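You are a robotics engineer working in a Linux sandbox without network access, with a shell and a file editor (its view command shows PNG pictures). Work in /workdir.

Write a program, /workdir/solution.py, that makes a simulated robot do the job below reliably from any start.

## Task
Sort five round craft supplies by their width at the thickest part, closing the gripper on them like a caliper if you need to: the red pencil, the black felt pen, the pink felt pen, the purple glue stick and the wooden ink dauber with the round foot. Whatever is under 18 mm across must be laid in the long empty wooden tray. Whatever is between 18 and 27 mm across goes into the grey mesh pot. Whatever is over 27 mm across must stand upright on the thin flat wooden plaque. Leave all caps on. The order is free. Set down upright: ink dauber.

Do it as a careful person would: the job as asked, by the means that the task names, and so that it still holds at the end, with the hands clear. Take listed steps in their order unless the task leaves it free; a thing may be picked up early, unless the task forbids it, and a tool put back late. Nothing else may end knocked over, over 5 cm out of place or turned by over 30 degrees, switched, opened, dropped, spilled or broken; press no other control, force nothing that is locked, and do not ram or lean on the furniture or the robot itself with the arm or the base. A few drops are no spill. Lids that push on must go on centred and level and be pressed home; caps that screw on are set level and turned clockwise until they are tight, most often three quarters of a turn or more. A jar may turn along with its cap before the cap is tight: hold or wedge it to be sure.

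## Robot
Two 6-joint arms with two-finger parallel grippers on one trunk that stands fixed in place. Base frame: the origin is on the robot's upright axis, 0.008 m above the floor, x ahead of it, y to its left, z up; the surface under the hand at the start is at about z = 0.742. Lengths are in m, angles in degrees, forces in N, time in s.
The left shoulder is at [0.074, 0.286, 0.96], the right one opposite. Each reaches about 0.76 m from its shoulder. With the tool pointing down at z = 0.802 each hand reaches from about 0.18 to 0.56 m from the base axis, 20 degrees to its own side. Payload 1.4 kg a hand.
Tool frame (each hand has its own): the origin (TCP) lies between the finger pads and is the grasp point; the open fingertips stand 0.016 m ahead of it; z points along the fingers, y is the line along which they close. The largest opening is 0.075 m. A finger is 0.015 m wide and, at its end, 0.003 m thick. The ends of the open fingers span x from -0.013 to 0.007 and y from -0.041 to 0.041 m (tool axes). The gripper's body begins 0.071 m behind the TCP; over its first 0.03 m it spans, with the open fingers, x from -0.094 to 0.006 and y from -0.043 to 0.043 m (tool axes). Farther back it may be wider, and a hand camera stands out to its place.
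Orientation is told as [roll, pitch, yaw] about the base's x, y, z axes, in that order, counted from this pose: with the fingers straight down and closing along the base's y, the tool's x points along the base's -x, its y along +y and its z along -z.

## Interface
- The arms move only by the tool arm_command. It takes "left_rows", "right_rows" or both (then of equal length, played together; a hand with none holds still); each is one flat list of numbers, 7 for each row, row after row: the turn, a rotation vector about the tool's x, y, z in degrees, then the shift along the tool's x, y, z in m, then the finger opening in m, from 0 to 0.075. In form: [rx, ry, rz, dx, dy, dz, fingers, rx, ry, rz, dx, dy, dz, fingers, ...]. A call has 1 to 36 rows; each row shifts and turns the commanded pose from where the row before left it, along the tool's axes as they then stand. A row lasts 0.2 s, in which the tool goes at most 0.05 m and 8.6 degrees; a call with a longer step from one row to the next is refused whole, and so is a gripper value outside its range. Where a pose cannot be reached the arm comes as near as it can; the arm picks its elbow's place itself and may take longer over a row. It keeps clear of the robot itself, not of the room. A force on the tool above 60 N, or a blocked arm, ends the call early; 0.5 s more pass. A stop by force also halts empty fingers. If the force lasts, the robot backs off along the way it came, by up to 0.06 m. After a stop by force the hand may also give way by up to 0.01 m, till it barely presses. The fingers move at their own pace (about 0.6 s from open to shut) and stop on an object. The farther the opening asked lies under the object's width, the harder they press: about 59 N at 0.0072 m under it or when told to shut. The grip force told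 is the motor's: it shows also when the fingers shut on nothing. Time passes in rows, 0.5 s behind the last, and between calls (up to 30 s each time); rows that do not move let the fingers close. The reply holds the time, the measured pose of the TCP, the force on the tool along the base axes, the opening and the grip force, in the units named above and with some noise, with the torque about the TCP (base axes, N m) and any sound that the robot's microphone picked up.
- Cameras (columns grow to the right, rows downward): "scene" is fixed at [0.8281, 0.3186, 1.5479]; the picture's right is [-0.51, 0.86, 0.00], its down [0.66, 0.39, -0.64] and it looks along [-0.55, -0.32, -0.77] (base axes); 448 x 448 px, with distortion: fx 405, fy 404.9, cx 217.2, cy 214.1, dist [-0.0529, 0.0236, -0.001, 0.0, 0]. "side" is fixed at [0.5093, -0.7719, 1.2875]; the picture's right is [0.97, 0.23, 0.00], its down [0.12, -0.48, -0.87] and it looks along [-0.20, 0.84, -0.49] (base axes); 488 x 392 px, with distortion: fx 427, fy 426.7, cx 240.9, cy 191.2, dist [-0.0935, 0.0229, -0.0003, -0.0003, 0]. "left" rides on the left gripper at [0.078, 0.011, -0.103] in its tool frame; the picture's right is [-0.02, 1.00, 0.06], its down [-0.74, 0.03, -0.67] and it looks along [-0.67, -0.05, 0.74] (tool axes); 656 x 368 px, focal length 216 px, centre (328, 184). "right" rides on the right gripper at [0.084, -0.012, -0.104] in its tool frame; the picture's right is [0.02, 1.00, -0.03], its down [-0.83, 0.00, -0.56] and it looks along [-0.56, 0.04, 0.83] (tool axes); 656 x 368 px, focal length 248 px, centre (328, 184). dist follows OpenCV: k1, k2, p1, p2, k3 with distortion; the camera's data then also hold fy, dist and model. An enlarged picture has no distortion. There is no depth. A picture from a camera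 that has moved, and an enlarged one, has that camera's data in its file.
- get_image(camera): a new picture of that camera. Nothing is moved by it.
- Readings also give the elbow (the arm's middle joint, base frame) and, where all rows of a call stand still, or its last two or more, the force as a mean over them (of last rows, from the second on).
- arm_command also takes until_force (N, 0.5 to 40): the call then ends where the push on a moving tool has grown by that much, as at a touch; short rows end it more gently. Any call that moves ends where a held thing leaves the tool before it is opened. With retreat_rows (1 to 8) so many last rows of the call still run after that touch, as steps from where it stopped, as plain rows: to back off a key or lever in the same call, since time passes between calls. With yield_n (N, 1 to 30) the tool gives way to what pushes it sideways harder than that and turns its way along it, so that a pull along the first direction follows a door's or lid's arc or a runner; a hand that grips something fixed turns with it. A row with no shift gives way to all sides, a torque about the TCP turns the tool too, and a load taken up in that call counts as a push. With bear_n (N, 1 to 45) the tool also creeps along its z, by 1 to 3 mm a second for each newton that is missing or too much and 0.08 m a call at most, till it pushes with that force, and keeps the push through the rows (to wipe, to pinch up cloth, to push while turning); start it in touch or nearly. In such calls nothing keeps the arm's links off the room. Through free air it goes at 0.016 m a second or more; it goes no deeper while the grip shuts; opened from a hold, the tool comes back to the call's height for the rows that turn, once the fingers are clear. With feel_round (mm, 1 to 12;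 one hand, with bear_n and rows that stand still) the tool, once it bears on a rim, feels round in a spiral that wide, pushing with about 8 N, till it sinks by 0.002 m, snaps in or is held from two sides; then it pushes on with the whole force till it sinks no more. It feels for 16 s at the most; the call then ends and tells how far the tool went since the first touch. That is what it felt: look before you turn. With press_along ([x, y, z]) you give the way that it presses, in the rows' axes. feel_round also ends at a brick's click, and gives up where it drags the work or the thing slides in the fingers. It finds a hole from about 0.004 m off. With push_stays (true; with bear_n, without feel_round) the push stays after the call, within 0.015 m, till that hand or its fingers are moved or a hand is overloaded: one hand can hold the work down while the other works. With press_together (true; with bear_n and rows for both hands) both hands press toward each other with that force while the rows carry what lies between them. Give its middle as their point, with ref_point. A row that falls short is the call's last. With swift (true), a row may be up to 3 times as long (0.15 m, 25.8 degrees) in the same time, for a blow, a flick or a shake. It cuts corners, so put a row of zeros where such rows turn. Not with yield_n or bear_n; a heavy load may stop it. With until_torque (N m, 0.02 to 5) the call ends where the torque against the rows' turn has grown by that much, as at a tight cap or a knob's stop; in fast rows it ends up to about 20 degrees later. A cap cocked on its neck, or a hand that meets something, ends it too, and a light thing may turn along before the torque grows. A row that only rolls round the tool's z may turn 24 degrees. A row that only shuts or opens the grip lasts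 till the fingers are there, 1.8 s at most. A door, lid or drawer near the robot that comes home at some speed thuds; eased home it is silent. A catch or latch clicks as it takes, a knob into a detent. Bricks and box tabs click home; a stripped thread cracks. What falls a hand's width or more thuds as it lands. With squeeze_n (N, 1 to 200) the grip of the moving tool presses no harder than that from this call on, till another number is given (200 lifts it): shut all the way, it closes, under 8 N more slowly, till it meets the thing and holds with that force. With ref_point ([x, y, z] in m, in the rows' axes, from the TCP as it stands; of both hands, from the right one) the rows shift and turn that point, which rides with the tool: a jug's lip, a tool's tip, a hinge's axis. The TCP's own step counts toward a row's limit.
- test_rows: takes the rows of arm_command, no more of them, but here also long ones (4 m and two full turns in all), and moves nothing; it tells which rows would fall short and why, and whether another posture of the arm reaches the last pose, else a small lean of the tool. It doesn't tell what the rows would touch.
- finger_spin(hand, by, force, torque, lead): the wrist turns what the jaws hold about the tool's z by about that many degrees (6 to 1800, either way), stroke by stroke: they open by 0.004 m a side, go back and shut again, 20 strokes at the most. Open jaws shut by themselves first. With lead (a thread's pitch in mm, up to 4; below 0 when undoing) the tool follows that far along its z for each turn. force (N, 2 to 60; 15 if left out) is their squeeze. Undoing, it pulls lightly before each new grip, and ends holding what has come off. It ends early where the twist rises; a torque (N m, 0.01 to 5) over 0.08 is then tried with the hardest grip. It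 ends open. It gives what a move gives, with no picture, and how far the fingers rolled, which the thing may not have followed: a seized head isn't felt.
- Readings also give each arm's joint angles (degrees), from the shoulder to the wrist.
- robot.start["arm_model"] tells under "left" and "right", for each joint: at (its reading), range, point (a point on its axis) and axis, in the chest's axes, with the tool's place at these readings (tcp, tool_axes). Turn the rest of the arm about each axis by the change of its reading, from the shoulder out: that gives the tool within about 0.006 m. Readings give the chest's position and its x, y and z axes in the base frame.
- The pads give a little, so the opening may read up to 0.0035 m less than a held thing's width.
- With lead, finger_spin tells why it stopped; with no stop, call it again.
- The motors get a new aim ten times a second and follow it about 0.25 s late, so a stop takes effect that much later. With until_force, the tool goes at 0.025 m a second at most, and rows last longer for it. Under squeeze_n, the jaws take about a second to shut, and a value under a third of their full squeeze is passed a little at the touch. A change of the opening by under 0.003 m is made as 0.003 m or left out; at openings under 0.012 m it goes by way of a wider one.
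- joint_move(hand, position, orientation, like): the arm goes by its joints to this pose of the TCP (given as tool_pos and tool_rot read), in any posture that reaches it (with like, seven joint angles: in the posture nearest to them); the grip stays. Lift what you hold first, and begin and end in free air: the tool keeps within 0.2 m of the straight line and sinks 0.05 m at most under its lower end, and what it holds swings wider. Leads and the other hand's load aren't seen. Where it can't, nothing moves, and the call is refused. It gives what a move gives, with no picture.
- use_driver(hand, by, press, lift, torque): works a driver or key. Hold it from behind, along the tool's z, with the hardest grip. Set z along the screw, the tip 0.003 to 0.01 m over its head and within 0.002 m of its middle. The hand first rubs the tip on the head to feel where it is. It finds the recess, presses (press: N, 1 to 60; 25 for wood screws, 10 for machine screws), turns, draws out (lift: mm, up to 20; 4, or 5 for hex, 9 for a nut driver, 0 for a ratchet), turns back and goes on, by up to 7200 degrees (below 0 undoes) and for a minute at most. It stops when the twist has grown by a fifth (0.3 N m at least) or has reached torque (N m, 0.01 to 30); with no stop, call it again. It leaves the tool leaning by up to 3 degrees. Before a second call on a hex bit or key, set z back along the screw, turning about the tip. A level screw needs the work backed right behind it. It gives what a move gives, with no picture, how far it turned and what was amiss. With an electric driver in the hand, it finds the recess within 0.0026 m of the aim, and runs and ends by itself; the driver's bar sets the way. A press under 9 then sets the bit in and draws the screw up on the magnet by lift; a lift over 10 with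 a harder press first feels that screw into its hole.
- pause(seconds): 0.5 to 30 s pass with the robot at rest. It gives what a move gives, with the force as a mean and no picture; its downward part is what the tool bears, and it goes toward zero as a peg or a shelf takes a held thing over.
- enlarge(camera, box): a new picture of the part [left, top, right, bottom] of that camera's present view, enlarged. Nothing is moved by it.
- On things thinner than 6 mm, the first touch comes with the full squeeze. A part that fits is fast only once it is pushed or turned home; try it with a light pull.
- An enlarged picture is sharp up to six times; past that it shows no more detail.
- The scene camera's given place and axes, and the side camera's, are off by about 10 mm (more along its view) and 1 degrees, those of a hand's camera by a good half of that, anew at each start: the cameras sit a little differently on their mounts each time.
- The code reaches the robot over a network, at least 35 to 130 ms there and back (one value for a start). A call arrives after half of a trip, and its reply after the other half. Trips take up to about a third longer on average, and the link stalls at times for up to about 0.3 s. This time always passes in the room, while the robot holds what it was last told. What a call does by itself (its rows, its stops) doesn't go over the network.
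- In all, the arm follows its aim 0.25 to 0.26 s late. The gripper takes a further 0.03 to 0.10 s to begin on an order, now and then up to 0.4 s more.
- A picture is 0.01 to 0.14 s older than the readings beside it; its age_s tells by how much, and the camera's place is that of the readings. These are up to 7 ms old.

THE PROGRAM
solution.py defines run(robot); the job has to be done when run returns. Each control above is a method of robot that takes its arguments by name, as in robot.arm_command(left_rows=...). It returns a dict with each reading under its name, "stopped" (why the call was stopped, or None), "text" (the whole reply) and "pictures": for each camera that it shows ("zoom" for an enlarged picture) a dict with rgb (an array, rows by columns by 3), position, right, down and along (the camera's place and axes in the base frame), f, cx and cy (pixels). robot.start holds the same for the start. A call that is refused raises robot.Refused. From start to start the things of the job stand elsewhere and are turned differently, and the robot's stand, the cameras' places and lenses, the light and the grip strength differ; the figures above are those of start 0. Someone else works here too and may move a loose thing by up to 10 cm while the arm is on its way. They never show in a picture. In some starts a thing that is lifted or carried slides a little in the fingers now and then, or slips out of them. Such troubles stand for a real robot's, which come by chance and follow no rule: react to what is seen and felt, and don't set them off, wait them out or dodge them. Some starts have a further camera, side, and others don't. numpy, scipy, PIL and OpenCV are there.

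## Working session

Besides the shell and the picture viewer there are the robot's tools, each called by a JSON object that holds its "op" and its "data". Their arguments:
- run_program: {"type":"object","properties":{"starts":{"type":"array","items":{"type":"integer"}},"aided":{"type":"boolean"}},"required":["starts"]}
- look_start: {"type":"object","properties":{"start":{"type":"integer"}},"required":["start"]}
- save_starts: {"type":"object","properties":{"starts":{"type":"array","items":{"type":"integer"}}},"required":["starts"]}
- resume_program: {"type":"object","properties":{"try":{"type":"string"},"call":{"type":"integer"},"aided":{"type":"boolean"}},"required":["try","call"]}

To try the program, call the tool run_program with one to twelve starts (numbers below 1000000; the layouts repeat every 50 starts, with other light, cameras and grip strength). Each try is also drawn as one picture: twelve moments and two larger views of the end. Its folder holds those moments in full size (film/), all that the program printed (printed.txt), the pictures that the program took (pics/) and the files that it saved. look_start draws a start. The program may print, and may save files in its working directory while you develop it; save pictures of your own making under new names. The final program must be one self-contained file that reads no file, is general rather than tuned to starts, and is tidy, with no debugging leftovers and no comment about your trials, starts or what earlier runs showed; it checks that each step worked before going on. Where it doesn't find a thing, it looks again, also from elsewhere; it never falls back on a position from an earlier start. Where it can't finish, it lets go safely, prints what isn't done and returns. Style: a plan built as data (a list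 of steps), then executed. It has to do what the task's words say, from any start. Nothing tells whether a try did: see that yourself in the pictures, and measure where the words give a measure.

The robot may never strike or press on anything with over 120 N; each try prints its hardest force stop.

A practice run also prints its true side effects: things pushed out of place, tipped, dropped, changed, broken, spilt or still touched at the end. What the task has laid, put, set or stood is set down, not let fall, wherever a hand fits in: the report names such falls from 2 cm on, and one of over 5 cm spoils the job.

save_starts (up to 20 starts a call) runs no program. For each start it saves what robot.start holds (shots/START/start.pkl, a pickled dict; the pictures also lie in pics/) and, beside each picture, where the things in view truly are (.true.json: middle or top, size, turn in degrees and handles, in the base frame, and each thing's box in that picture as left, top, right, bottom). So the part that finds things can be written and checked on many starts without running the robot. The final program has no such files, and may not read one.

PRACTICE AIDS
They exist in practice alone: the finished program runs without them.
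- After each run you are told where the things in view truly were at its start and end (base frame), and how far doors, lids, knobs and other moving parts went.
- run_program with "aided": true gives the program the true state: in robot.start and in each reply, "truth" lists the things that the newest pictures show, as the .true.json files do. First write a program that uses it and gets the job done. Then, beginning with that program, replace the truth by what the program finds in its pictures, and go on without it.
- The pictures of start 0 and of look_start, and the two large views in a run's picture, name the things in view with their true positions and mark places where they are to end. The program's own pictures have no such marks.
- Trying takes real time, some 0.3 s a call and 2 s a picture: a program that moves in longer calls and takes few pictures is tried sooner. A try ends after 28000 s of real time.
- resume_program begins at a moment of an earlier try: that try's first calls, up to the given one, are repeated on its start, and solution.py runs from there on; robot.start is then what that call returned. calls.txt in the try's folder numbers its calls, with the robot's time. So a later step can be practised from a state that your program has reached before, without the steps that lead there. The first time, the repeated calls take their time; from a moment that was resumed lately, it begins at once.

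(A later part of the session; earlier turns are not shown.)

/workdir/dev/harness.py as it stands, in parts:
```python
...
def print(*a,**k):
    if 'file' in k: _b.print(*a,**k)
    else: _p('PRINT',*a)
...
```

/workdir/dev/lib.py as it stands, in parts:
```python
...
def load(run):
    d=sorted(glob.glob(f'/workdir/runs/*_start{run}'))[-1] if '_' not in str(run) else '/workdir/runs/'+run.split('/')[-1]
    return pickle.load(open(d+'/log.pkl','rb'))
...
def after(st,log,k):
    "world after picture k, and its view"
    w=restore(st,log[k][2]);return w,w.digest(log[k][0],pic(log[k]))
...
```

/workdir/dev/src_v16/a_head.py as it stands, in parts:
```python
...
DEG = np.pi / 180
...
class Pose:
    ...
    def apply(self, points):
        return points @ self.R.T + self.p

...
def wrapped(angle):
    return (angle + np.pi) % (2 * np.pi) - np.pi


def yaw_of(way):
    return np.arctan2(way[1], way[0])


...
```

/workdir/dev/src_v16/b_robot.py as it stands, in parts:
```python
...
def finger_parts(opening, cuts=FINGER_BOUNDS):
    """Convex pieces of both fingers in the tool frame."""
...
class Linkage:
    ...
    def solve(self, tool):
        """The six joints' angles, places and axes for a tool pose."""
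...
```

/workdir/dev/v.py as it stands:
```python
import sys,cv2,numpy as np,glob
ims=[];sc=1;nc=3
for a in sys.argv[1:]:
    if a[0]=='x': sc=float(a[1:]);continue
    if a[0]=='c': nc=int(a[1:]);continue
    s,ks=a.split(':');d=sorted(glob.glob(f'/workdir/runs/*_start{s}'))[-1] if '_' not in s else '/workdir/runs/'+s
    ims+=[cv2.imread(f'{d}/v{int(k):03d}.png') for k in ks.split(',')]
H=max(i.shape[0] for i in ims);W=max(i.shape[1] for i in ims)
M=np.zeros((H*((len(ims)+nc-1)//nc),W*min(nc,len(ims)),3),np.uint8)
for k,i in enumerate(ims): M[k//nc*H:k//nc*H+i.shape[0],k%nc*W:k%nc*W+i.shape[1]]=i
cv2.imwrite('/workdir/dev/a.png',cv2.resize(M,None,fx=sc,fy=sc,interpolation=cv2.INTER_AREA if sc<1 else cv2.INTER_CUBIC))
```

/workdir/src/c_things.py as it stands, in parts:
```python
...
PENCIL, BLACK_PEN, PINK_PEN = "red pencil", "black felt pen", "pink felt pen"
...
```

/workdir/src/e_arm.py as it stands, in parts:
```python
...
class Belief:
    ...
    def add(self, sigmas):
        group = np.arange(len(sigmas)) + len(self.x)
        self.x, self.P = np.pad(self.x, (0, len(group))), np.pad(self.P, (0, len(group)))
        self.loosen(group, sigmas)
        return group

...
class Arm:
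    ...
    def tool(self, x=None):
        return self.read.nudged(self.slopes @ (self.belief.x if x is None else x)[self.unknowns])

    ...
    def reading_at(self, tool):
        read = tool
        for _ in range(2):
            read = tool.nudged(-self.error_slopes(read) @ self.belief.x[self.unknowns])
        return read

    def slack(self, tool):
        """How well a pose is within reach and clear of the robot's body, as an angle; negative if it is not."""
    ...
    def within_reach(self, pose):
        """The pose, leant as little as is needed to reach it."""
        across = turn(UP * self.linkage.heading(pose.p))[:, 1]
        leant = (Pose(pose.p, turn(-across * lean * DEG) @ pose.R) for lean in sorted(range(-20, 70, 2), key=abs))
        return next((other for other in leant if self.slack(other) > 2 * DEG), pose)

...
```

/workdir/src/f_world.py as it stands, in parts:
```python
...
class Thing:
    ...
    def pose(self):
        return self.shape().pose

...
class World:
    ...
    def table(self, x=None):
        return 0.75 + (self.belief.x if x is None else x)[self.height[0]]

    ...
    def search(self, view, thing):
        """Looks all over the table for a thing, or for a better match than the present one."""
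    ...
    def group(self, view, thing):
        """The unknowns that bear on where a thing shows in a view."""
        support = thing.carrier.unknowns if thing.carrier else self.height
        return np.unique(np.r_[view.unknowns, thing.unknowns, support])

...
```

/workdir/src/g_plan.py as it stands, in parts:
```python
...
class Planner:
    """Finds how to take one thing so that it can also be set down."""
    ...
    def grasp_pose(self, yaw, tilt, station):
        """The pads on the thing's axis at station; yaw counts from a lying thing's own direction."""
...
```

```bash
cd /workdir && python dev/v.py 68:39,40,47,41,42 c3 && ls runs/018_start68/pics | sed -n 35,55p; cat dev/lib.py; cat dev/harness.py
```

```text
044_left.json
044_left.png
047_left.json
047_left.png
054_left.json
054_left.png
057_left.json
057_left.png
059_left.json
059_left.png
061_left.json
061_left.png
066_left.json
066_left.png
069_left.json
069_left.png
071_left.json
071_left.png
073_left.json
073_left.png
081_left.json
import glob,pickle,json,sys
for f in sorted(glob.glob('/workdir/src/*.py')): exec(compile(open(f).read(),f,'exec'))
np.set_printoptions(suppress=True,precision=1,linewidth=200)
TN={'pencil tray':TRAY,'wooden plaque':PLAQUE,'pen pot':POT,PENCIL:PENCIL,PINK_PEN:PINK_PEN,BLACK_PEN:BLACK_PEN,GLUE:GLUE,DAUBER:DAUBER}
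def truth_list(s):
    return [t for f in glob.glob(f'/workdir/shots/{s}/pics/*.true.json') for t in json.load(open(f))['things']]
def true_shapes(L):
    T={t['name']:t for t in L if 'centre' in t and 'size' in t}; tops={t['name']:t for t in L if 'top' in t}
    z=np.mean([T[PENCIL]['foot_top_z'][0],T['pencil tray']['centre'][2]-.006,T[DAUBER]['centre'][2]-.0325,T[PINK_PEN]['centre'][2]-.0062,T[PINK_PEN]['foot_top_z'][1]-.0124,T[PENCIL]['centre'][2]-.0036,T[PENCIL]['foot_top_z'][1]-.0072])
    S={}
    for n,k in TN.items():
        if n not in T:
            t=tops[n];S[k]=Shape(KINDS[k].parts,Pose(np.r_[t['top'][:2],z],np.eye(3)),np.array([(t['size'][0]/.052*.075)/.08]*2+[1]));continue
        t=T[n];K=KINDS[k];spot=np.r_[t['centre'][:2],z];yaw=t['yaw']*DEG;st=np.ones(3)
        if 'felt' in n: yaw-=np.pi/2;spot=spot+.0031*np.array([np.cos(yaw),np.sin(yaw),0])
        if k==PLAQUE: yaw+=np.pi
        if k==GLUE: st[:]=t['size'][2]/.0787
        if k==POT: st=np.array(t['size'])/[.08,.08,.099]
        S[k]=Shape(K.parts,resting_pose(K,K.postures[0],spot,yaw,st),st)
    return z,S
def draw(view,items,sc=2):
    im=np.clip(view.rgb*200,0,255).astype('u1')[:,:,::-1];im=cv2.resize(im,None,fx=sc,fy=sc,interpolation=cv2.INTER_CUBIC)
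    for px,col in items:
        for u in (px+.5)*sc-.5:
            if abs(u).max()<1e4: cv2.circle(im,(int(round(u[0])),int(round(u[1]))),0 if sc<3 else 1,col,-1)
    return im
def mont(ims,nc,name,sc=1):
    H=max(i.shape[0] for i in ims);W=max(i.shape[1] for i in ims)
    M=np.zeros((H*((len(ims)+nc-1)//nc),W*nc,3),np.uint8)
    for k,i in enumerate(ims): M[k//nc*H:k//nc*H+i.shape[0],k%nc*W:k%nc*W+i.shape[1]]=i
    cv2.imwrite(name,cv2.resize(M,None,fx=sc,fy=sc,interpolation=cv2.INTER_AREA))
def rd(r,h): return Pose(np.array(r[h+'_tool_pos']),Rotation.from_euler('xyz',r[h+'_tool_rot'],degrees=True).as_matrix()@FINGERS_DOWN)
class Fake:
    Refused=KeyError
    def __init__(s,st): s.start=st
def load(run):
    d=sorted(glob.glob(f'/workdir/runs/*_start{run}'))[-1] if '_' not in str(run) else '/workdir/runs/'+run.split('/')[-1]
    return pickle.load(open(d+'/log.pkl','rb'))
def restore(st,sn):
    w=World(Fake(st));w.belief.x,w.belief.P=sn['x'].copy(),sn['P'].copy();w.whites=dict(sn.get('whites',{}))
    def un(v): return (Pose(v[1],v[2]) if v[0]=='P' else w.arms[v[1]]) if isinstance(v,tuple) else v
    for grp,objs in (('things',w.things),('arms',w.arms)):
        for n,d in sn[grp].items():
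            for k,v in d.items(): setattr(objs[n],k,un(v))
    for t in w.things.values(): t.hold=t.hold or vars(t).get('level') or Pose(np.zeros(3),np.eye(3))
    return w
def pic(e): return {**e[1],'rgb':cv2.imdecode(e[1]['rgb'],1)}
def after(st,log,k):
    "world after picture k, and its view"
    w=restore(st,log[k][2]);return w,w.digest(log[k][0],pic(log[k]))
def crop(v,t,ims,r=None,size=200):
    c,d=v.project(t.middle);r=r or int(max(t.length*.75*v.f/d,20))
    return [cv2.resize(cv2.getRectSubPix(np.ascontiguousarray(i),(2*r,2*r),tuple(map(float,c.round()+.5))),(size,size),interpolation=cv2.INTER_CUBIC) for i in ims]
def g3(m): return np.repeat((np.clip(m,0,1)*255).astype('u1')[...,None],3,2)
def rgb8(v): return np.clip(v.rgb*190,0,255).astype('u1')[:,:,::-1]


# ===================== development harness (not part of the final program)
import pickle as _pk, time as _t, traceback as _tb
_LOG=[];_OUT=[None];_EV=[];_DR=[];_ST={'truth':{},'t':0,'n':0}
def _p(*a): print(*a,file=_OUT[0],flush=True)
_TN={'pencil tray':TRAY,'wooden plaque':PLAQUE,'pen pot':POT,PENCIL:PENCIL,PINK_PEN:PINK_PEN,BLACK_PEN:BLACK_PEN,GLUE:GLUE,DAUBER:DAUBER}
def _v(a,k=1000,d=0): return ','.join(f'{x*k:.{d}f}' for x in a)
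def _plain(o): return {k:(('P',v.p,v.R) if isinstance(v,Pose) else ('A',v.hand) if isinstance(v,Arm) else v) for k,v in vars(o).items() if isinstance(v,(Pose,Arm,float,int,bool,type(None),np.floating,np.bool_)) or k in('slopes','home')}
def _snap(w): return dict(x=w.belief.x.copy(),P=w.belief.P.copy(),whites=dict(w.whites),things={n:_plain(t) for n,t in w.things.items()},arms={h:_plain(a) for h,a in w.arms.items()})
class _Rob:
    def __init__(s,r): s.r=r;s.start=r.start;s.Refused=r.Refused
    def __getattr__(s,k):
        def call(**kw):
            r=getattr(s.r,k)(**kw);_ST['n']+=1
            for t in r.get('truth') or []:
                if 'centre' in t and t['name'] in _TN: _ST['truth'][_TN[t['name']]]=t
            if k=='arm_command':
                h='left' if 'left_rows' in kw else 'right';_ST['t']=r['time_s']
                extra=[l for l in r['text'].split('\n') if any(q in l for q in('reach','sound','heard','thud','click','left the','slip'))]
                _p(f"    #{_ST['n']} {r['time_s']:.0f}s {h[0]} n{len(kw[h+'_rows'])//7} p {_v(r[h+'_tool_pos'],d=1)} r {_v(r[h+'_tool_rot'],1)} F {_v(r.get(h+'_mean force') or r[h+'_force'],1)} g {r[h+'_grip_width']*1000:.1f}/{r[h+'_grasp_force']:.0f}",*(extra or [r['stopped'] or '']))
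            return r
        return call
def _wrap(cls,name):
    def deco(f):
        old=getattr(cls,name);g=lambda *a,**k:f(old,*a,**k);g.__name__=name;setattr(cls,name,g)
    return deco
@_wrap(Finder,'fit')
def _(old,f,*a,**k):
    m=old(f,*a,**k);_ST.setdefault('m',[]).append(m);return m
@_wrap(World,'track')
def _(old,w,v,t):
    _ST['m']=[];q=old(w,v,t)
    if _ST['m'] and v.noise<1:
        m=max(_ST['m'],key=lambda m:m.quality);_EV.append(f'{t.name[:4].strip()}:{m.quality*100:.0f}/{m.shown*100:.0f}'+('' if m.quality>.5 else '!'));_DR.append((m.edges.pixels,(0,255,0) if m.quality>.5 else (0,0,255)))
    return q
@_wrap(World,'search')
def _(old,w,v,t,*q):
    a=t.anchor;_ST['m']=[];old(w,v,t,*q);_EV.append(f'?{t.name[:4].strip()}'+str(sorted([int(m.quality*100) for m in _ST['m'] if m.shown>.55])[::-1][:2]).replace(' ','')+('*' if t.anchor is not a else ''))
@_wrap(World,'learn')
def _(old,w,*a):
    r=old(w,*a)
    if not r: _EV.append('GATE')
    return r
def _picture(w,v):
    im=np.ascontiguousarray(np.clip(v.rgb*190,0,255).astype('u1')[:,:,::-1])
    for px,col in [(v.outline(t.shape()).pixels,(255,0,0)) for t in w.known()]+_DR:
        for u in px[v.inside(px)].round().astype(int): im[u[1],u[0]]=col
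    return im
@_wrap(World,'digest')
def _(old,w,cam,pic):
    sn=_snap(w);_EV.clear();_DR.clear();t0=_t.process_time();v=old(w,cam,pic);T=_ST['truth'];_ST['truth']={}
    _LOG.append((cam,{**pic,'rgb':cv2.imencode('.png',pic['rgb'])[1]},sn,T))
    if vars(w).get('last_pot'): _EV.append('inpot '+_v(w.last_pot,1e4,1));w.last_pot=None
    _p(f'  [{len(_LOG)-1}] {cam} {_t.process_time()-t0:.1f}s',*_EV)
    def e(t):
        c=np.array(T[t.name]['centre']);m=t.middle
        if t.name==GLUE: m=t.pose.apply(UP*t.length*.45)
        if 'felt' in t.name: y=(T[t.name]['yaw']-90)*DEG;c=c+.003*np.array([np.cos(y),np.sin(y),0])
        return f"{t.name[:4].strip()} {_v(m-c)}"+(f" HELD tilt {np.degrees(np.arccos(t.pose.R[2,2])):.0f}/{T[t.name]['tilt']} foot {T[t.name]['foot_top_z'][0]} in {_v(t.carrier.tool().inverse().apply(t.middle),d=1)}" if t.carrier else '')
    if T: _p('       err',f'table {w.table():.4f}',' | '.join(e(t) for t in w.known() if t.name in T))
    im=_picture(w,v);cv2.putText(im,str(len(_LOG)-1),(4,16),0,.6,(0,0,255),2);cv2.imwrite(f'v{len(_LOG)-1:03d}.png',im)
    return v
@_wrap(Job,'approach')
def _(old,j,m,*a,**k):
    t=m.tool();_p(f"  approach {m.arm.hand} {_v(t.p)} yaw {np.degrees(yaw_of(t.R[:,1]))-90:.0f} tilt {np.degrees(np.arctan2(-t.R[2,0],-t.R[2,2])):.0f} open {m.opening*1000:.0f} dip {m.dip*1000:.0f} cost {m.cost:.1f}");r=old(j,m,*a,**k)
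    _p('  ->',r,_v(m.tool().twist_to(m.arm.tool())/sigmas_of(1,1),1,1));return r
for _n in ('survey','pick','measure','lift','place','check','let_go','put_back'):
    if hasattr(Job,_n):
        @_wrap(Job,_n)
        def _(old,j,*a,n=_n):
            _p('STEP',n,*[x.name for x in a],f'cpu {_t.process_time():.0f}')
            try: return old(j,*a)
            except Trouble as e: _p('TROUBLE',n,*[x.name for x in a],e);raise
_run=run
import builtins as _b
def print(*a,**k):
    if 'file' in k: _b.print(*a,**k)
    else: _p('PRINT',*a)
def run(robot):
    _OUT[0]=open('out.txt','w')
    try: _run(_Rob(robot))
    except Exception: _p('CRASH',_tb.format_exc());_b.print('CRASH')
    _p('END',_ST['n'],_ST['t'])
    _pk.dump(({k:v for k,v in dict(robot.start).items()},_LOG),open('log.pkl','wb'))
```

View /workdir/runs/018_start68/film.png

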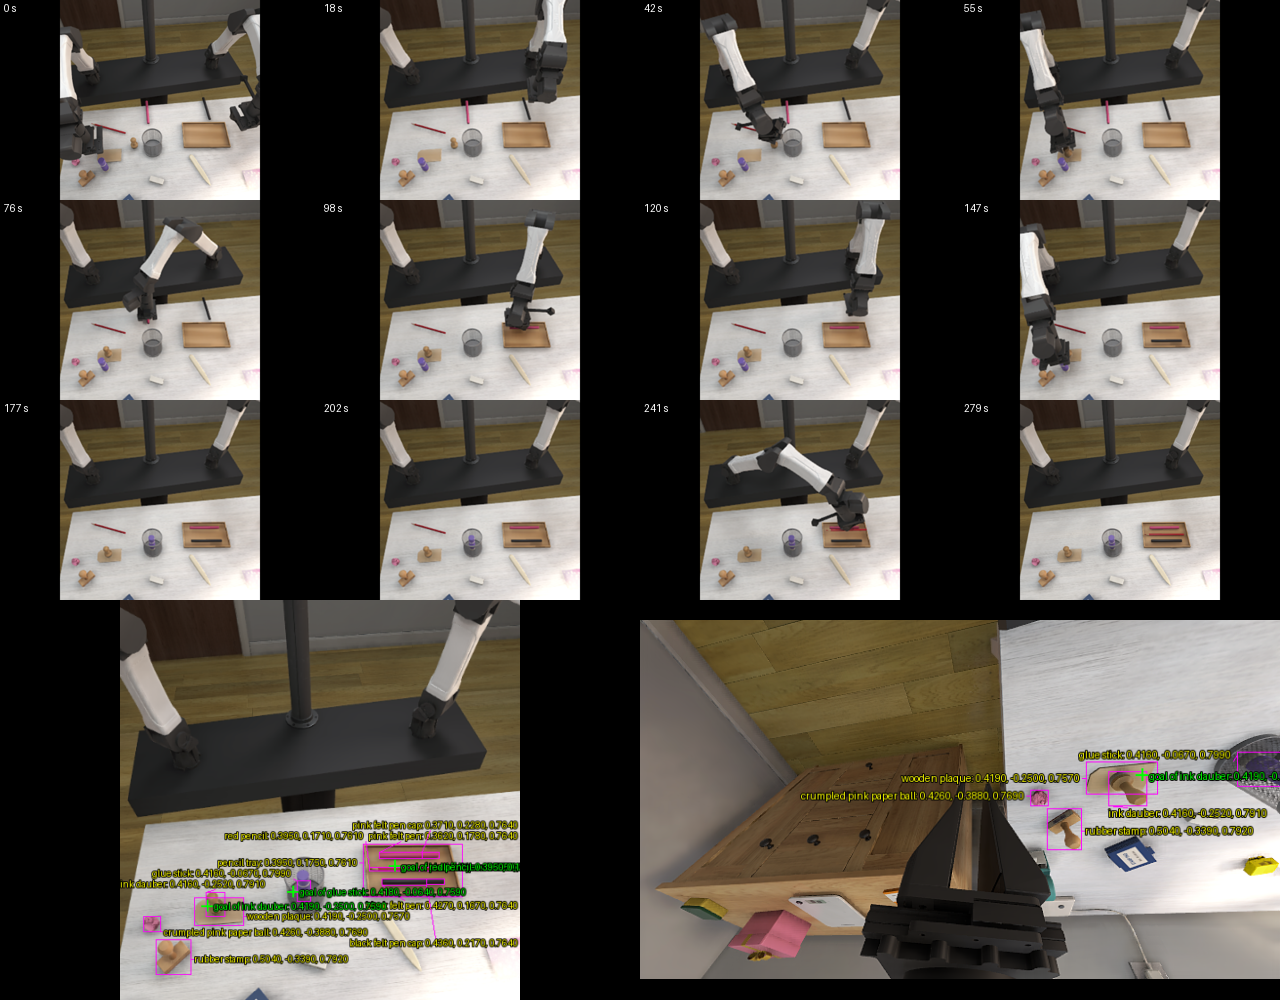

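```bash
cd /workdir && export OMP_NUM_THREADS=1 && cat > dev/t11.py <<'E'
exec(open('/workdir/dev/lib.py').read())
st,log=load(68)
for k in (38,39,40,41,44,45,46,47,48):
    w,v=after(st,log,k)
    t=w.things[PENCIL];a=w.arms['right']
    pl=Planner(w,t,[])
    if t.carrier: continue
    g=pl.grasp_pose(np.pi if abs(wrapped(yaw_of(t.pose.R[:,2])-63*DEG))>1 else 0,30*DEG,t.length/2)
    tips=np.vstack(finger_parts(.0274))
    print(k,'table',round(w.table()*1000,1),'pencil',t.middle*1000,'goal',g.p*1000,'read goal',a.reading_at(a.within_reach(g)).p*1000,'read',a.read.p*1000,'tool',a.tool().p*1000,'low tip over table',round((a.tool().apply(tips)[:,2].min()-w.table())*1000,1),'slack',np.degrees(a.slack(g)).round(1), 'ang',np.degrees(a.linkage.zero+a.linkage.signs*a.linkage.solve(a.read)[0]))
print(np.degrees(a.linkage.limits))
E
python dev/t11.py; grep -n "10[3-6]\b" runs/018_start68/calls.txt | head; grep -h "stopped in row" runs/01[2-8]*/out.txt | grep -v "TROUBLE\|PRINT" | cut -c1-200
```

```text
38 table 752.7 pencil [ 285.4 -256.1  756.2] goal [ 282.1 -262.8  769.2] read goal [ 279.3 -261.5  774. ] read [ 247.6 -488.7  968. ] tool [ 253.9 -478.4  968.5] low tip over table 199.7 slack 15.9 ang [-41.1   4.6 102.3  70.   91.1 -21. ]
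39 table 752.4 pencil [ 285.5 -256.1  755.9] goal [ 282.1 -262.8  768.9] read goal [ 278.7 -259.9  772. ] read [ 281.3 -262.   875.2] tool [ 283.9 -264.   872.3] low tip over table 102.7 slack 15.7 ang [  0.6 -18.7 145.7  34.5  65.2 -58.8]
40 table 752.8 pencil [ 286.7 -253.2  756.4] goal [ 283.3 -259.9  769.4] read goal [ 280.5 -254.4  773.8] read [ 277.6 -259.2  801.1] tool [ 280.3 -264.1  796.9] low tip over table 27.0 slack 16.4 ang [  1.1  -5.3 156.7  10.4  64.9 -58.2]
41 table 752.9 pencil [ 286.8 -253.5  756.5] goal [ 283.4 -260.2  769.5] read goal [ 280.1 -257.3  774. ] read [ 243.5 -483.   968.4] tool [ 250.4 -475.1  969.5] low tip over table 200.5 slack 16.1 ang [-40.3   3.1 103.8  70.   91.8 -20.8]
44 table 752.7 pencil [ 286.3 -254.7  756.4] goal [ 282.9 -261.4  769.3] read goal [ 277.9 -259.4  772.8] read [ 299.3 -194.7  952.3] tool [ 302.4 -201.   954.8] low tip over table 185.3 slack 16.1 ang [22.6 11.4 99.3 73.5 90.3  7.7]
45 table 752.6 pencil [ 286.3 -254.8  756.3] goal [ 282.9 -261.5  769.3] read goal [ 279.5 -258.9  773.3] read [ 280.  -260.6  875.1] tool [ 282.4 -262.2  871.4] low tip over table 101.6 slack 16.1 ang [  1.  -18.9 145.8  34.7  65.3 -58.4]
46 table 752.8 pencil [ 286.5 -254.1  756.5] goal [ 283.2 -260.8  769.5] read goal [ 280.  -256.5  774.5] read [ 278.5 -258.1  801.2] tool [ 281.4 -262.   796.4] low tip over table 26.5 slack 16.5 ang [  1.4  -5.  156.3  10.7  65.  -57.9]
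47 table 752.9 pencil [ 286.7 -253.7  756.6] goal [ 283.3 -260.4  769.6] read goal [ 280.2 -255.5  774.5] read [ 278.1 -256.5  775.8] tool [ 281.3 -261.3  770.9] low tip over table 0.9 slack 16.7 ang [  1.8   2.4 158.7   0.9  65.  -57.8]
[[-148.  173.]
 [ -88.  118.]
 [   2.  175.]
 [ -88.   88.]
 [   2.  178.]
 [-118.  118.]]
53:53 106.1 s arm_command
54:54 106.2 s get_image
103:103 194.7 s arm_command
104:104 194.8 s get_image
105:105 196.4 s arm_command
106:106 201.6 s arm_command
    #152 315s r n11 p 420.5,-194.7,784.0 r 4,18,-36 F 4,0,-3 g 13.9/14 stopped in row 11 (right hand): the held thing left the tool; the commanded pose is now the measured one
    #105 196s r n5 p 279.4,-254.6,776.8 r -3,-30,64 F -10,-10,39 g 27.4/0 stopped in row 5 (right hand): the force on the tool passed its limit at 60 N (the readings are from after the stop); the comm
```

View /workdir/dev/a.png

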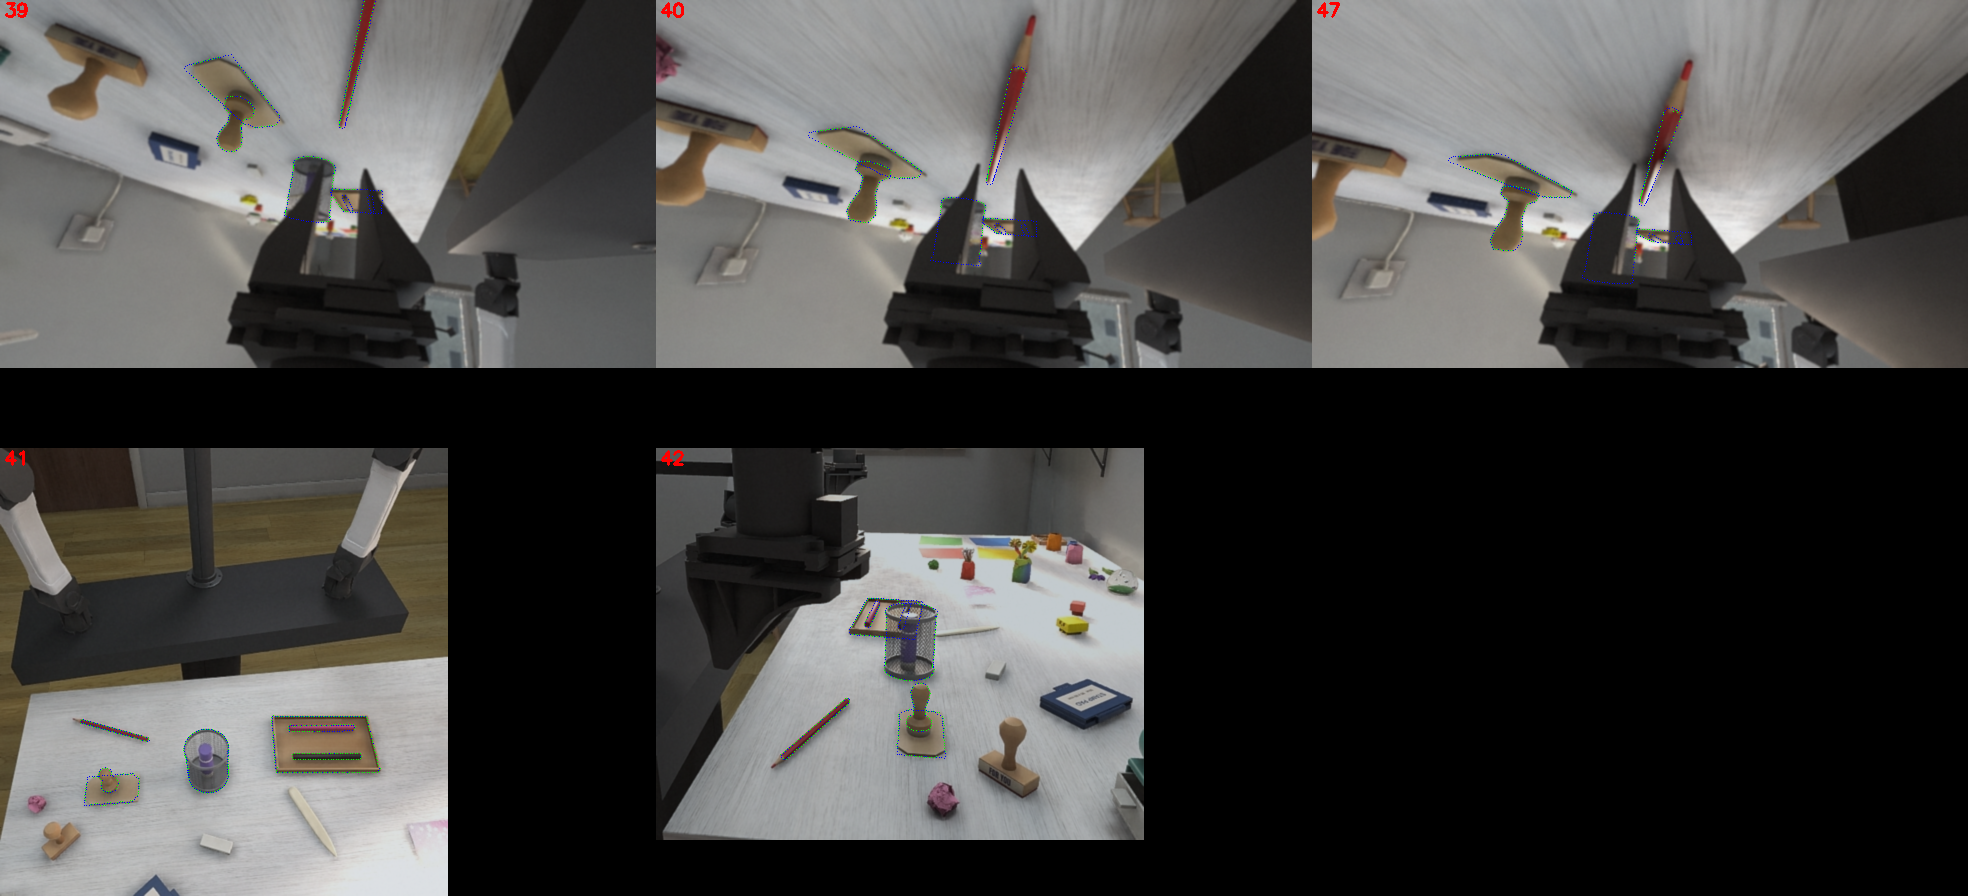

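```bash
cd /workdir && cat > dev/t12.py <<'E'
import glob,re,sys
rows=[]
for f in sorted(glob.glob('/workdir/runs/%s_start*/out.txt'%(sys.argv[1] if len(sys.argv)>1 else '01[2-8]'))):
    step=''
    for l in open(f):
        if l.startswith('STEP'): step=l.strip().rsplit(' cpu',1)[0][5:]
        m=re.search(r'#(\d+) .* F (-?\d+),(-?\d+),(-?\d+) ',l)
        if m:
            F=[int(x) for x in m.groups()[1:]];n=sum(x*x for x in F)**.5
            rows.append((n,f.split('/')[-2],step,m.group(1),F))
rows.sort(reverse=True);seen=set()
for r in rows:
    if r[1:3] in seen: continue
    seen.add(r[1:3]);print(f'{r[0]:.0f}',*r[1:])
    if len(seen)>14: break
E
python dev/t12.py; cat src/f_world.py
```

```text
41 018_start68 pick red pencil 105 [-10, -10, 39]
15 012_start18 pick red pencil 102 [-4, -2, 14]
14 018_start104 pick pink felt pen 71 [-8, 11, -3]
14 014_start28 pick red pencil 32 [7, -11, 4]
13 014_start32 place glue stick 61 [11, 6, 2]
13 018_start184 place glue stick 90 [11, 6, 1]
12 014_start29 pick black felt pen 33 [-2, 0, 12]
12 012_start17 place glue stick 106 [-10, -6, -3]
12 014_start50 pick red pencil 71 [-6, 10, -1]
12 012_start15 pick red pencil 36 [-4, 0, 11]
12 017_start78 pick red pencil 41 [6, -10, 0]
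11 016_start54 place glue stick 173 [-10, -4, -4]
11 018_start109 place red pencil 97 [-5, -10, 1]
11 017_start61 pick red pencil 102 [-5, 10, 1]
11 018_start64 pick black felt pen 33 [0, 1, 11]


# --------------------------------------------------------------------------- what is known of the table

class Thing:
    """A thing and where it is believed to be: over the table's top, or in the tool frame of its carrier."""
    LIKELY, SURE, CERTAIN = 0.65, 1.25, 2.0     # degrees of trust

    def __init__(self, name, world):
        self.name, self.kind, self.world = name, KINDS[name], world
        self.unknowns = world.belief.add(np.r_[np.zeros(6), self.kind.spread])
        self.skin = skin(name)
        self.anchor = None      # the pose from which its unknowns count
        self.carrier = self.hold = None
        self.home = None        # where it was last seen beyond doubt
        self.trust = 0.0        # grows with each picture that shows it where it is believed to be
        self.end_votes = 0.0    # for its ends being the way round that they are believed to be
        self.in_pot = False

    def frame(self, x=None):
        return self.carrier.tool(x) @ self.hold if self.carrier else Pose(UP * self.world.table(x), np.eye(3))

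    def shape(self, x=None):
        x = self.world.belief.x if x is None else x
        shape = Shape(self.kind.parts, self.anchor)
        shape = shape.varied(x[self.unknowns], self.anchor.apply(UP * self.kind.length / 2))
        return Shape(shape.parts, self.frame(x) @ shape.pose, shape.stretch)

    def put(self, pose, sigmas, carrier=None):
        self.carrier, self.in_pot = carrier, False
        if carrier:
            x, _, z = pose.R[:, 2] @ carrier.tool().R
            self.hold = Pose(np.zeros(3), turn([0, np.arctan2(x, z), 0]))
        self.anchor = self.frame().inverse() @ pose
        self.world.belief.loosen(self.unknowns[:6], sigmas, keep=0.0)

    def in_hand(self):
        return self.carrier.tool().inverse() @ self.pose

    def take(self, arm):
        """From now on it goes with the arm, centred and lined up between the fingers."""
        hold = arm.tool().inverse() @ self.pose
        axes = turn(np.cross(hold.R[:, 2], unit(hold.R[:, 2] * [1, 0, 1]))) @ hold.R
        self.put(arm.tool() @ Pose(hold.p * [1, 0, 1], axes), sigmas_of((1, 0.7, 1), 1.5), arm)

    def weigh(self, evidence):
        """Adds what a picture tells; one that clearly speaks against the believed place ends being sure."""
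        before = max(self.trust, 0.0) if evidence > -0.3 else min(self.trust, self.SURE + 0.25)
        self.trust = min(self.CERTAIN, before + evidence)
        if self.sure and self.anchor:
            self.home = self.middle

    def stow(self):
        self.anchor = self.carrier = None
        self.in_pot = True

    def loosen(self, sigmas):
        self.world.belief.loosen(self.unknowns[:6], sigmas)

    def turn_end_for_end(self):
        heights = np.vstack(self.kind.parts)[:, 2] * self.stretch[2]
        self.anchor = self.anchor @ Pose(UP * (heights.min() + heights.max()), FINGERS_DOWN)
        self.end_votes = -self.end_votes

    @property
    def sure(self):
        return self.trust > self.SURE

    @property
    def half_size(self):
        return self.skin.max(axis=0)[:2]

    @property
    def stretch(self):
        return np.exp(self.world.belief.x[self.unknowns[[6, 6, 7]]])

    @property
    def width(self):
        return self.kind.width * self.stretch[0]

    @property
    def length(self):
        return self.kind.length * self.stretch[2]

    @property
    def pose(self):
        return self.shape().pose

    @property
    def middle(self):
        return self.pose.apply(UP * self.length / 2)


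class World:
    """Turns pictures into knowledge of the things, the arms and the cameras."""
    SPOTS = np.mgrid[0.15:0.74:0.004, -0.54:0.54:0.004, 0:1].reshape(3, -1).T
    WORK_SPACE = block((170, 680), (-460, 420), (750, 820))
    AT_REST = sigmas_of((60, 60, 0.3), (0.2, 0.2, 20))
    SETTLING = sigmas_of((5, 5, 0.5), (0.5, 0.5, 4))
    SWAY = sigmas_of(0.5, (1, 0.1, 0.1))
    SLIDE = sigmas_of((2, 1, 6), (2, 0.7, 0.7))

    def __init__(self, robot):
        self.robot, self.belief = robot, Belief()
        self.height, self.edge_bias = self.belief.add([0.012]), self.belief.add([0.0])
        self.arms = {hand: Arm(robot, hand, self.belief) for hand in HANDS}
        self.fixed = {camera: self.belief.add(sigmas_of(15, 1.3))
                      for camera in robot.start["pictures"] if camera not in HANDS}
        self.things = {name: Thing(name, self) for name in KINDS}
        self.whites = {}

    def table(self, x=None):
        return 0.75 + (self.belief.x if x is None else x)[self.height[0]]

    def known(self):
        return [thing for thing in self.things.values() if thing.anchor]

    def carried(self):
        return [thing for thing in self.things.values() if thing.carrier]

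    def surface(self, point):
        """The spot under a point that a thing would rest on."""
        floors = [FLOOR_HEIGHT[base.name] for base in self.known()
                  if base.name in FLOOR_HEIGHT and all(np.abs(base.pose.inverse().apply(point)[:2]) < base.half_size)]
        return np.r_[point[:2], self.table() + max(floors, default=0.0)]

    def lay(self, thing, pose, sigmas):
        """Takes a thing to have come to rest from about this pose."""
        posture = posture_of(pose)
        spot = self.surface(pose.apply(UP * thing.length / 2))
        yaw = yaw_of(pose.R[:, 0 if posture == STANDING else 2])
        thing.put(resting_pose(thing.kind, posture, spot, yaw, thing.stretch), sigmas)

    def look(self, camera):
        """Takes a picture, of a fixed camera only the part that shows the work, and learns from it."""
        if camera in self.arms:
            return self.digest(camera, self.robot.get_image(camera=camera)["pictures"][camera])
        whole = View(self.robot.start["pictures"][camera], self.table())
        corners = np.clip(whole.project(self.WORK_SPACE)[0], 0, whole.size - 1)
        box = [int(edge) for edge in (*corners.min(axis=0), *corners.max(axis=0))]
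        return self.digest(camera, self.robot.enlarge(camera=camera, box=box)["pictures"]["zoom"])

    def digest(self, camera, picture):
        view, arm = View(picture, self.table(), self.whites.get(camera)), self.arms.get(camera)
        self.whites[camera] = view.white
        if arm:
            arm.note(view.told @ arm.mount.inverse())
            view.eye, view.unknowns = arm.camera, np.r_[arm.unknowns, arm.mount_error]
            self.match_fingers(view, arm)
        else:
            view.eye, view.unknowns = lambda x: view.told.nudged(x[self.fixed[camera]]), self.fixed[camera]
        view.pose = view.eye(self.belief.x)
        rough_pass = [8 * EDGE_NOISE] if self.doubt(view)[3:].max() > 1.2 * DEG else []
        for noise in rough_pass + [EDGE_NOISE]:
            view.noise, view.robot = noise, self.robot_mask(view, arm)
            for thing in sorted(self.known(), key=lambda one: -one.trust):
                self.track(view, thing)
        for thing in self.things.values():
            if not (thing.sure or thing.carrier):
                self.search(view, thing)
        self.look_into_pot(view)
        return view

    def look_into_pot(self, view):
        """The mesh breaks up the outline of what is in the pot, so that is told by its colour alone."""
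        pot = self.things[POT]
        for thing in map(self.things.get, SUPPLIES):
            if pot.trust < pot.LIKELY or destination(thing.width) != POT or not (thing.in_pot or thing.trust <= 0):
                continue
            area = np.zeros_like(view.robot)
            view.paint(area, pot.shape(), 1)
            values = view.masks[thing.kind.colour][area > view.robot]
            pixel = (view.project(pot.middle)[1] / view.f) ** 2
            if values.sum() * pixel > 0.25 * thing.width**2 and not thing.carrier:
                thing.stow()
                thing.weigh(0.6)
            elif len(values) * pixel > pot.width * pot.length:
                thing.weigh(-0.4)

    def doubt(self, view):
        return np.sqrt(np.diag(self.belief.covariance(lambda x: view.pose.twist_to(view.eye(x)), view.unknowns)))

    def match_fingers(self, view, arm):
        """Learns from the outline of the fingers how the camera sits on its hand."""
        group = arm.mount_error
        doubt = np.sqrt(self.belief.P[group, group][:3].max())
        if doubt < 0.002:
            return
        fingers = Shape(finger_parts(arm.gap, FINGER_OUTLINE), Pose(np.zeros(3), np.eye(3)))
        view.pose = arm.mount.nudged(self.belief.x[group])
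        finder = Finder(view, view.masks["black"], np.zeros(view.rgb.shape[:2], np.uint8))
        shifts = np.mgrid[-8:9, -8:9, -8:9].reshape(3, -1).T * doubt / 3
        shifted = Shape(fingers.parts, fingers.pose.shifted(shifts[finder.scores(fingers, shifts, 0.001).argmax()]))
        match = finder.fit(shifted, np.eye(8, 6) * sigmas_of(3, 0.7))
        if match.quality > 0.4:
            self.learn(view, match.edges, lambda x: fingers, lambda x: arm.mount.nudged(x[group]), group)

    def robot_mask(self, view, owner):
        mask, origin = np.zeros(view.rgb.shape[:2], np.uint8), Pose(np.zeros(3), np.eye(3))
        view.paint(mask, Shape([SHOULDER_BAR], origin), 1)
        for arm in self.arms.values():
            view.paint(mask, Shape(finger_parts(arm.gap) + [HAND_BODY], arm.tool()), 1, 2)
            links = arm.linkage.links(arm.read)
            view.paint(mask, Shape(links[:2] if arm is owner else links, origin), 1)
            if arm is not owner:
                view.paint(mask, Shape([arm.camera_body], arm.tool()), 1)
        return mask

    def finder(self, view, thing, searching=False):
        """A finder that leaves out the robot and the things that may be in front."""
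        def distance(of):
            return np.linalg.norm((of.middle - view.pose.p)[:2])

        hidden = view.robot.copy()
        for other in self.known():
            if other is thing or other.trust <= 0:
                continue
            if thing.carrier:
                hides = other.kind.colour in thing.kind.colour or np.linalg.norm(other.middle - thing.middle) < 0.03
            elif other.name in FLAT:
                hides = thing.name in FLAT
            elif searching or other.carrier or other.name == POT and distance(other) < distance(thing) + 0.04:
                hides = True
            else:
                hides = other.middle[2] > thing.middle[2] + 0.02 or distance(other) < distance(thing)
            if hides:
                view.paint(hidden, other.shape(), 1, 1)
            elif other.name == TRAY and not thing.carrier and STANDING not in thing.kind.postures:
                view.paint(hidden, Shape(TRAY_WALLS, other.pose), 1)
        if thing.carrier:
            view.paint(hidden, Shape([np.vstack(finger_parts(thing.carrier.gap))], thing.carrier.tool()), 1)
        return Finder(view, view.masks[thing.kind.colour], hidden)

    def track(self, view, thing):
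        """Looks for a thing where it should be."""
        thing.loosen(self.SWAY if thing.carrier else 0.005 * self.AT_REST)
        finder, shape = self.finder(view, thing), thing.shape()
        outline = view.outline(shape, spacing=7)
        if len(finder.visible(outline)) <= (0.15 if thing.carrier else 0.25) * len(outline):
            return
        middle = Pose(shape.pose.inverse().apply(shape.middle), np.eye(3))

        def seen_from_here(x):
            pose = view.pose @ view.eye(x).inverse() @ thing.shape(x).pose @ middle
            return np.r_[(shape.pose @ middle).twist_to(pose), x[thing.unknowns[6:]]]

        spread = self.belief.covariance(seen_from_here, self.group(view, thing))
        spread += np.diag(np.r_[sigmas_of(3, 4) if thing.carrier else sigmas_of(0.7, 0.5), 0.015, 0.005] ** 2)
        across = np.linalg.svd([shape.middle - view.pose.p])[2][1:]
        reach = 0.004 + 3 * np.sqrt(np.linalg.eigvalsh(across @ spread[:3, :3] @ across.T)[-1])
        grid = np.mgrid[-1:1:25j, -1:1:25j].reshape(2, -1).T
        shifts = reach * grid @ across
        best = np.argmax(finder.scores(shape, shifts, 0.001 + reach / 20) - 0.1 * np.sum(grid**2, axis=1))
        match = self.match(finder, thing, Shape(shape.parts, shape.pose.shifted(shifts[best]), shape.stretch),
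                           1.5 * np.linalg.cholesky(spread))
        if match.quality > 0.5 and not self.accept(view, thing, match):
            match.quality = 0.45
        if view.noise == EDGE_NOISE and not thing.carrier:
            thing.weigh(match.evidence)

    def search(self, view, thing):
        """Looks all over the table for a thing, or for a better match than the present one."""
        finder, kind = self.finder(view, thing, searching=True), thing.kind
        freedom = np.diag(np.r_[self.doubt(view) / 2 + sigmas_of((4, 4, 3), (2, 2, 5)), kind.spread])
        matches = [self.match(finder, thing, shape, freedom) for posture in kind.postures
                   for shape in finder.sweep(kind, posture, self.SPOTS + UP * self.table(), thing.stretch)]
        for match in matches:
            far = thing.home is not None and np.linalg.norm((match.shape.middle - thing.home)[:2]) > 0.13
            match.quality -= 0.12 * (posture_of(match.shape.pose) != kind.postures[0]) + 0.12 * far
        best = max((match for match in matches if match.shown > 0.55), key=lambda match: match.evidence, default=None)
        if best and best.evidence > max(0.0, thing.trust) + 0.15:
            self.lay(thing, best.shape.pose, self.AT_REST)
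            thing.trust, thing.end_votes = best.evidence, 0.0
            self.accept(view, thing, best)

    def match(self, finder, thing, shape, freedom):
        match = finder.fit(shape, freedom)
        if thing.kind.halo and not thing.carrier:
            others = [other.shape() for other in self.known() if other is not thing]
            match.quality -= 1.5 * finder.spill(match.shape, thing.kind.halo, others)
        return match

    def group(self, view, thing):
        """The unknowns that bear on where a thing shows in a view."""
        support = thing.carrier.unknowns if thing.carrier else self.height
        return np.unique(np.r_[view.unknowns, thing.unknowns, support])

    def accept(self, view, thing, match):
        """Learns from a match; one that the thing's known place cannot explain means that it has moved."""
        changes = [self.SLIDE] if thing.carrier else [self.AT_REST / 3, sigmas_of(8, 8)]
        for sigmas in [np.zeros(6)] + (changes if match.evidence > 0.45 else []):
            thing.loosen(sigmas)
            if self.learn(view, match.edges, thing.shape, view.eye, self.group(view, thing)):
                break
        else:
            return False
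        view.pose = view.eye(self.belief.x)
        if thing.kind.mark and abs(match.shape.pose.R[2, 2]) < 0.3 and not thing.carrier:
            vote = self.finder(view, thing).mark_shown(match.shape, thing.kind.mark)
            thing.end_votes = min(thing.end_votes, 2.5) + vote
            if thing.end_votes < 0:
                thing.turn_end_for_end()
        return True

    def learn(self, view, edges, shape_at, eye, group):
        """Feeds edges to the filter; shape_at and eye give the shape and the camera's pose from the unknowns."""
        edges = edges[::len(edges) // 60 + 1]
        depth = view.project(shape_at(self.belief.x).place(edges.points), eye(self.belief.x))[1]
        noise = np.hypot(view.noise, 0.0003 * view.f / depth) * np.sqrt(max(1, len(edges) / 12))

        def misses(x):
            pixels = view.project(shape_at(x).place(edges.points), eye(x))[0]
            return (np.sum((pixels - edges.pixels) * edges.normals, axis=1) + 100 * x[self.edge_bias]) / noise

        self.belief.loosen(self.edge_bias, [0.005], keep=0.0)
        return self.belief.update(misses, np.r_[group, self.edge_bias], gate=45)
```

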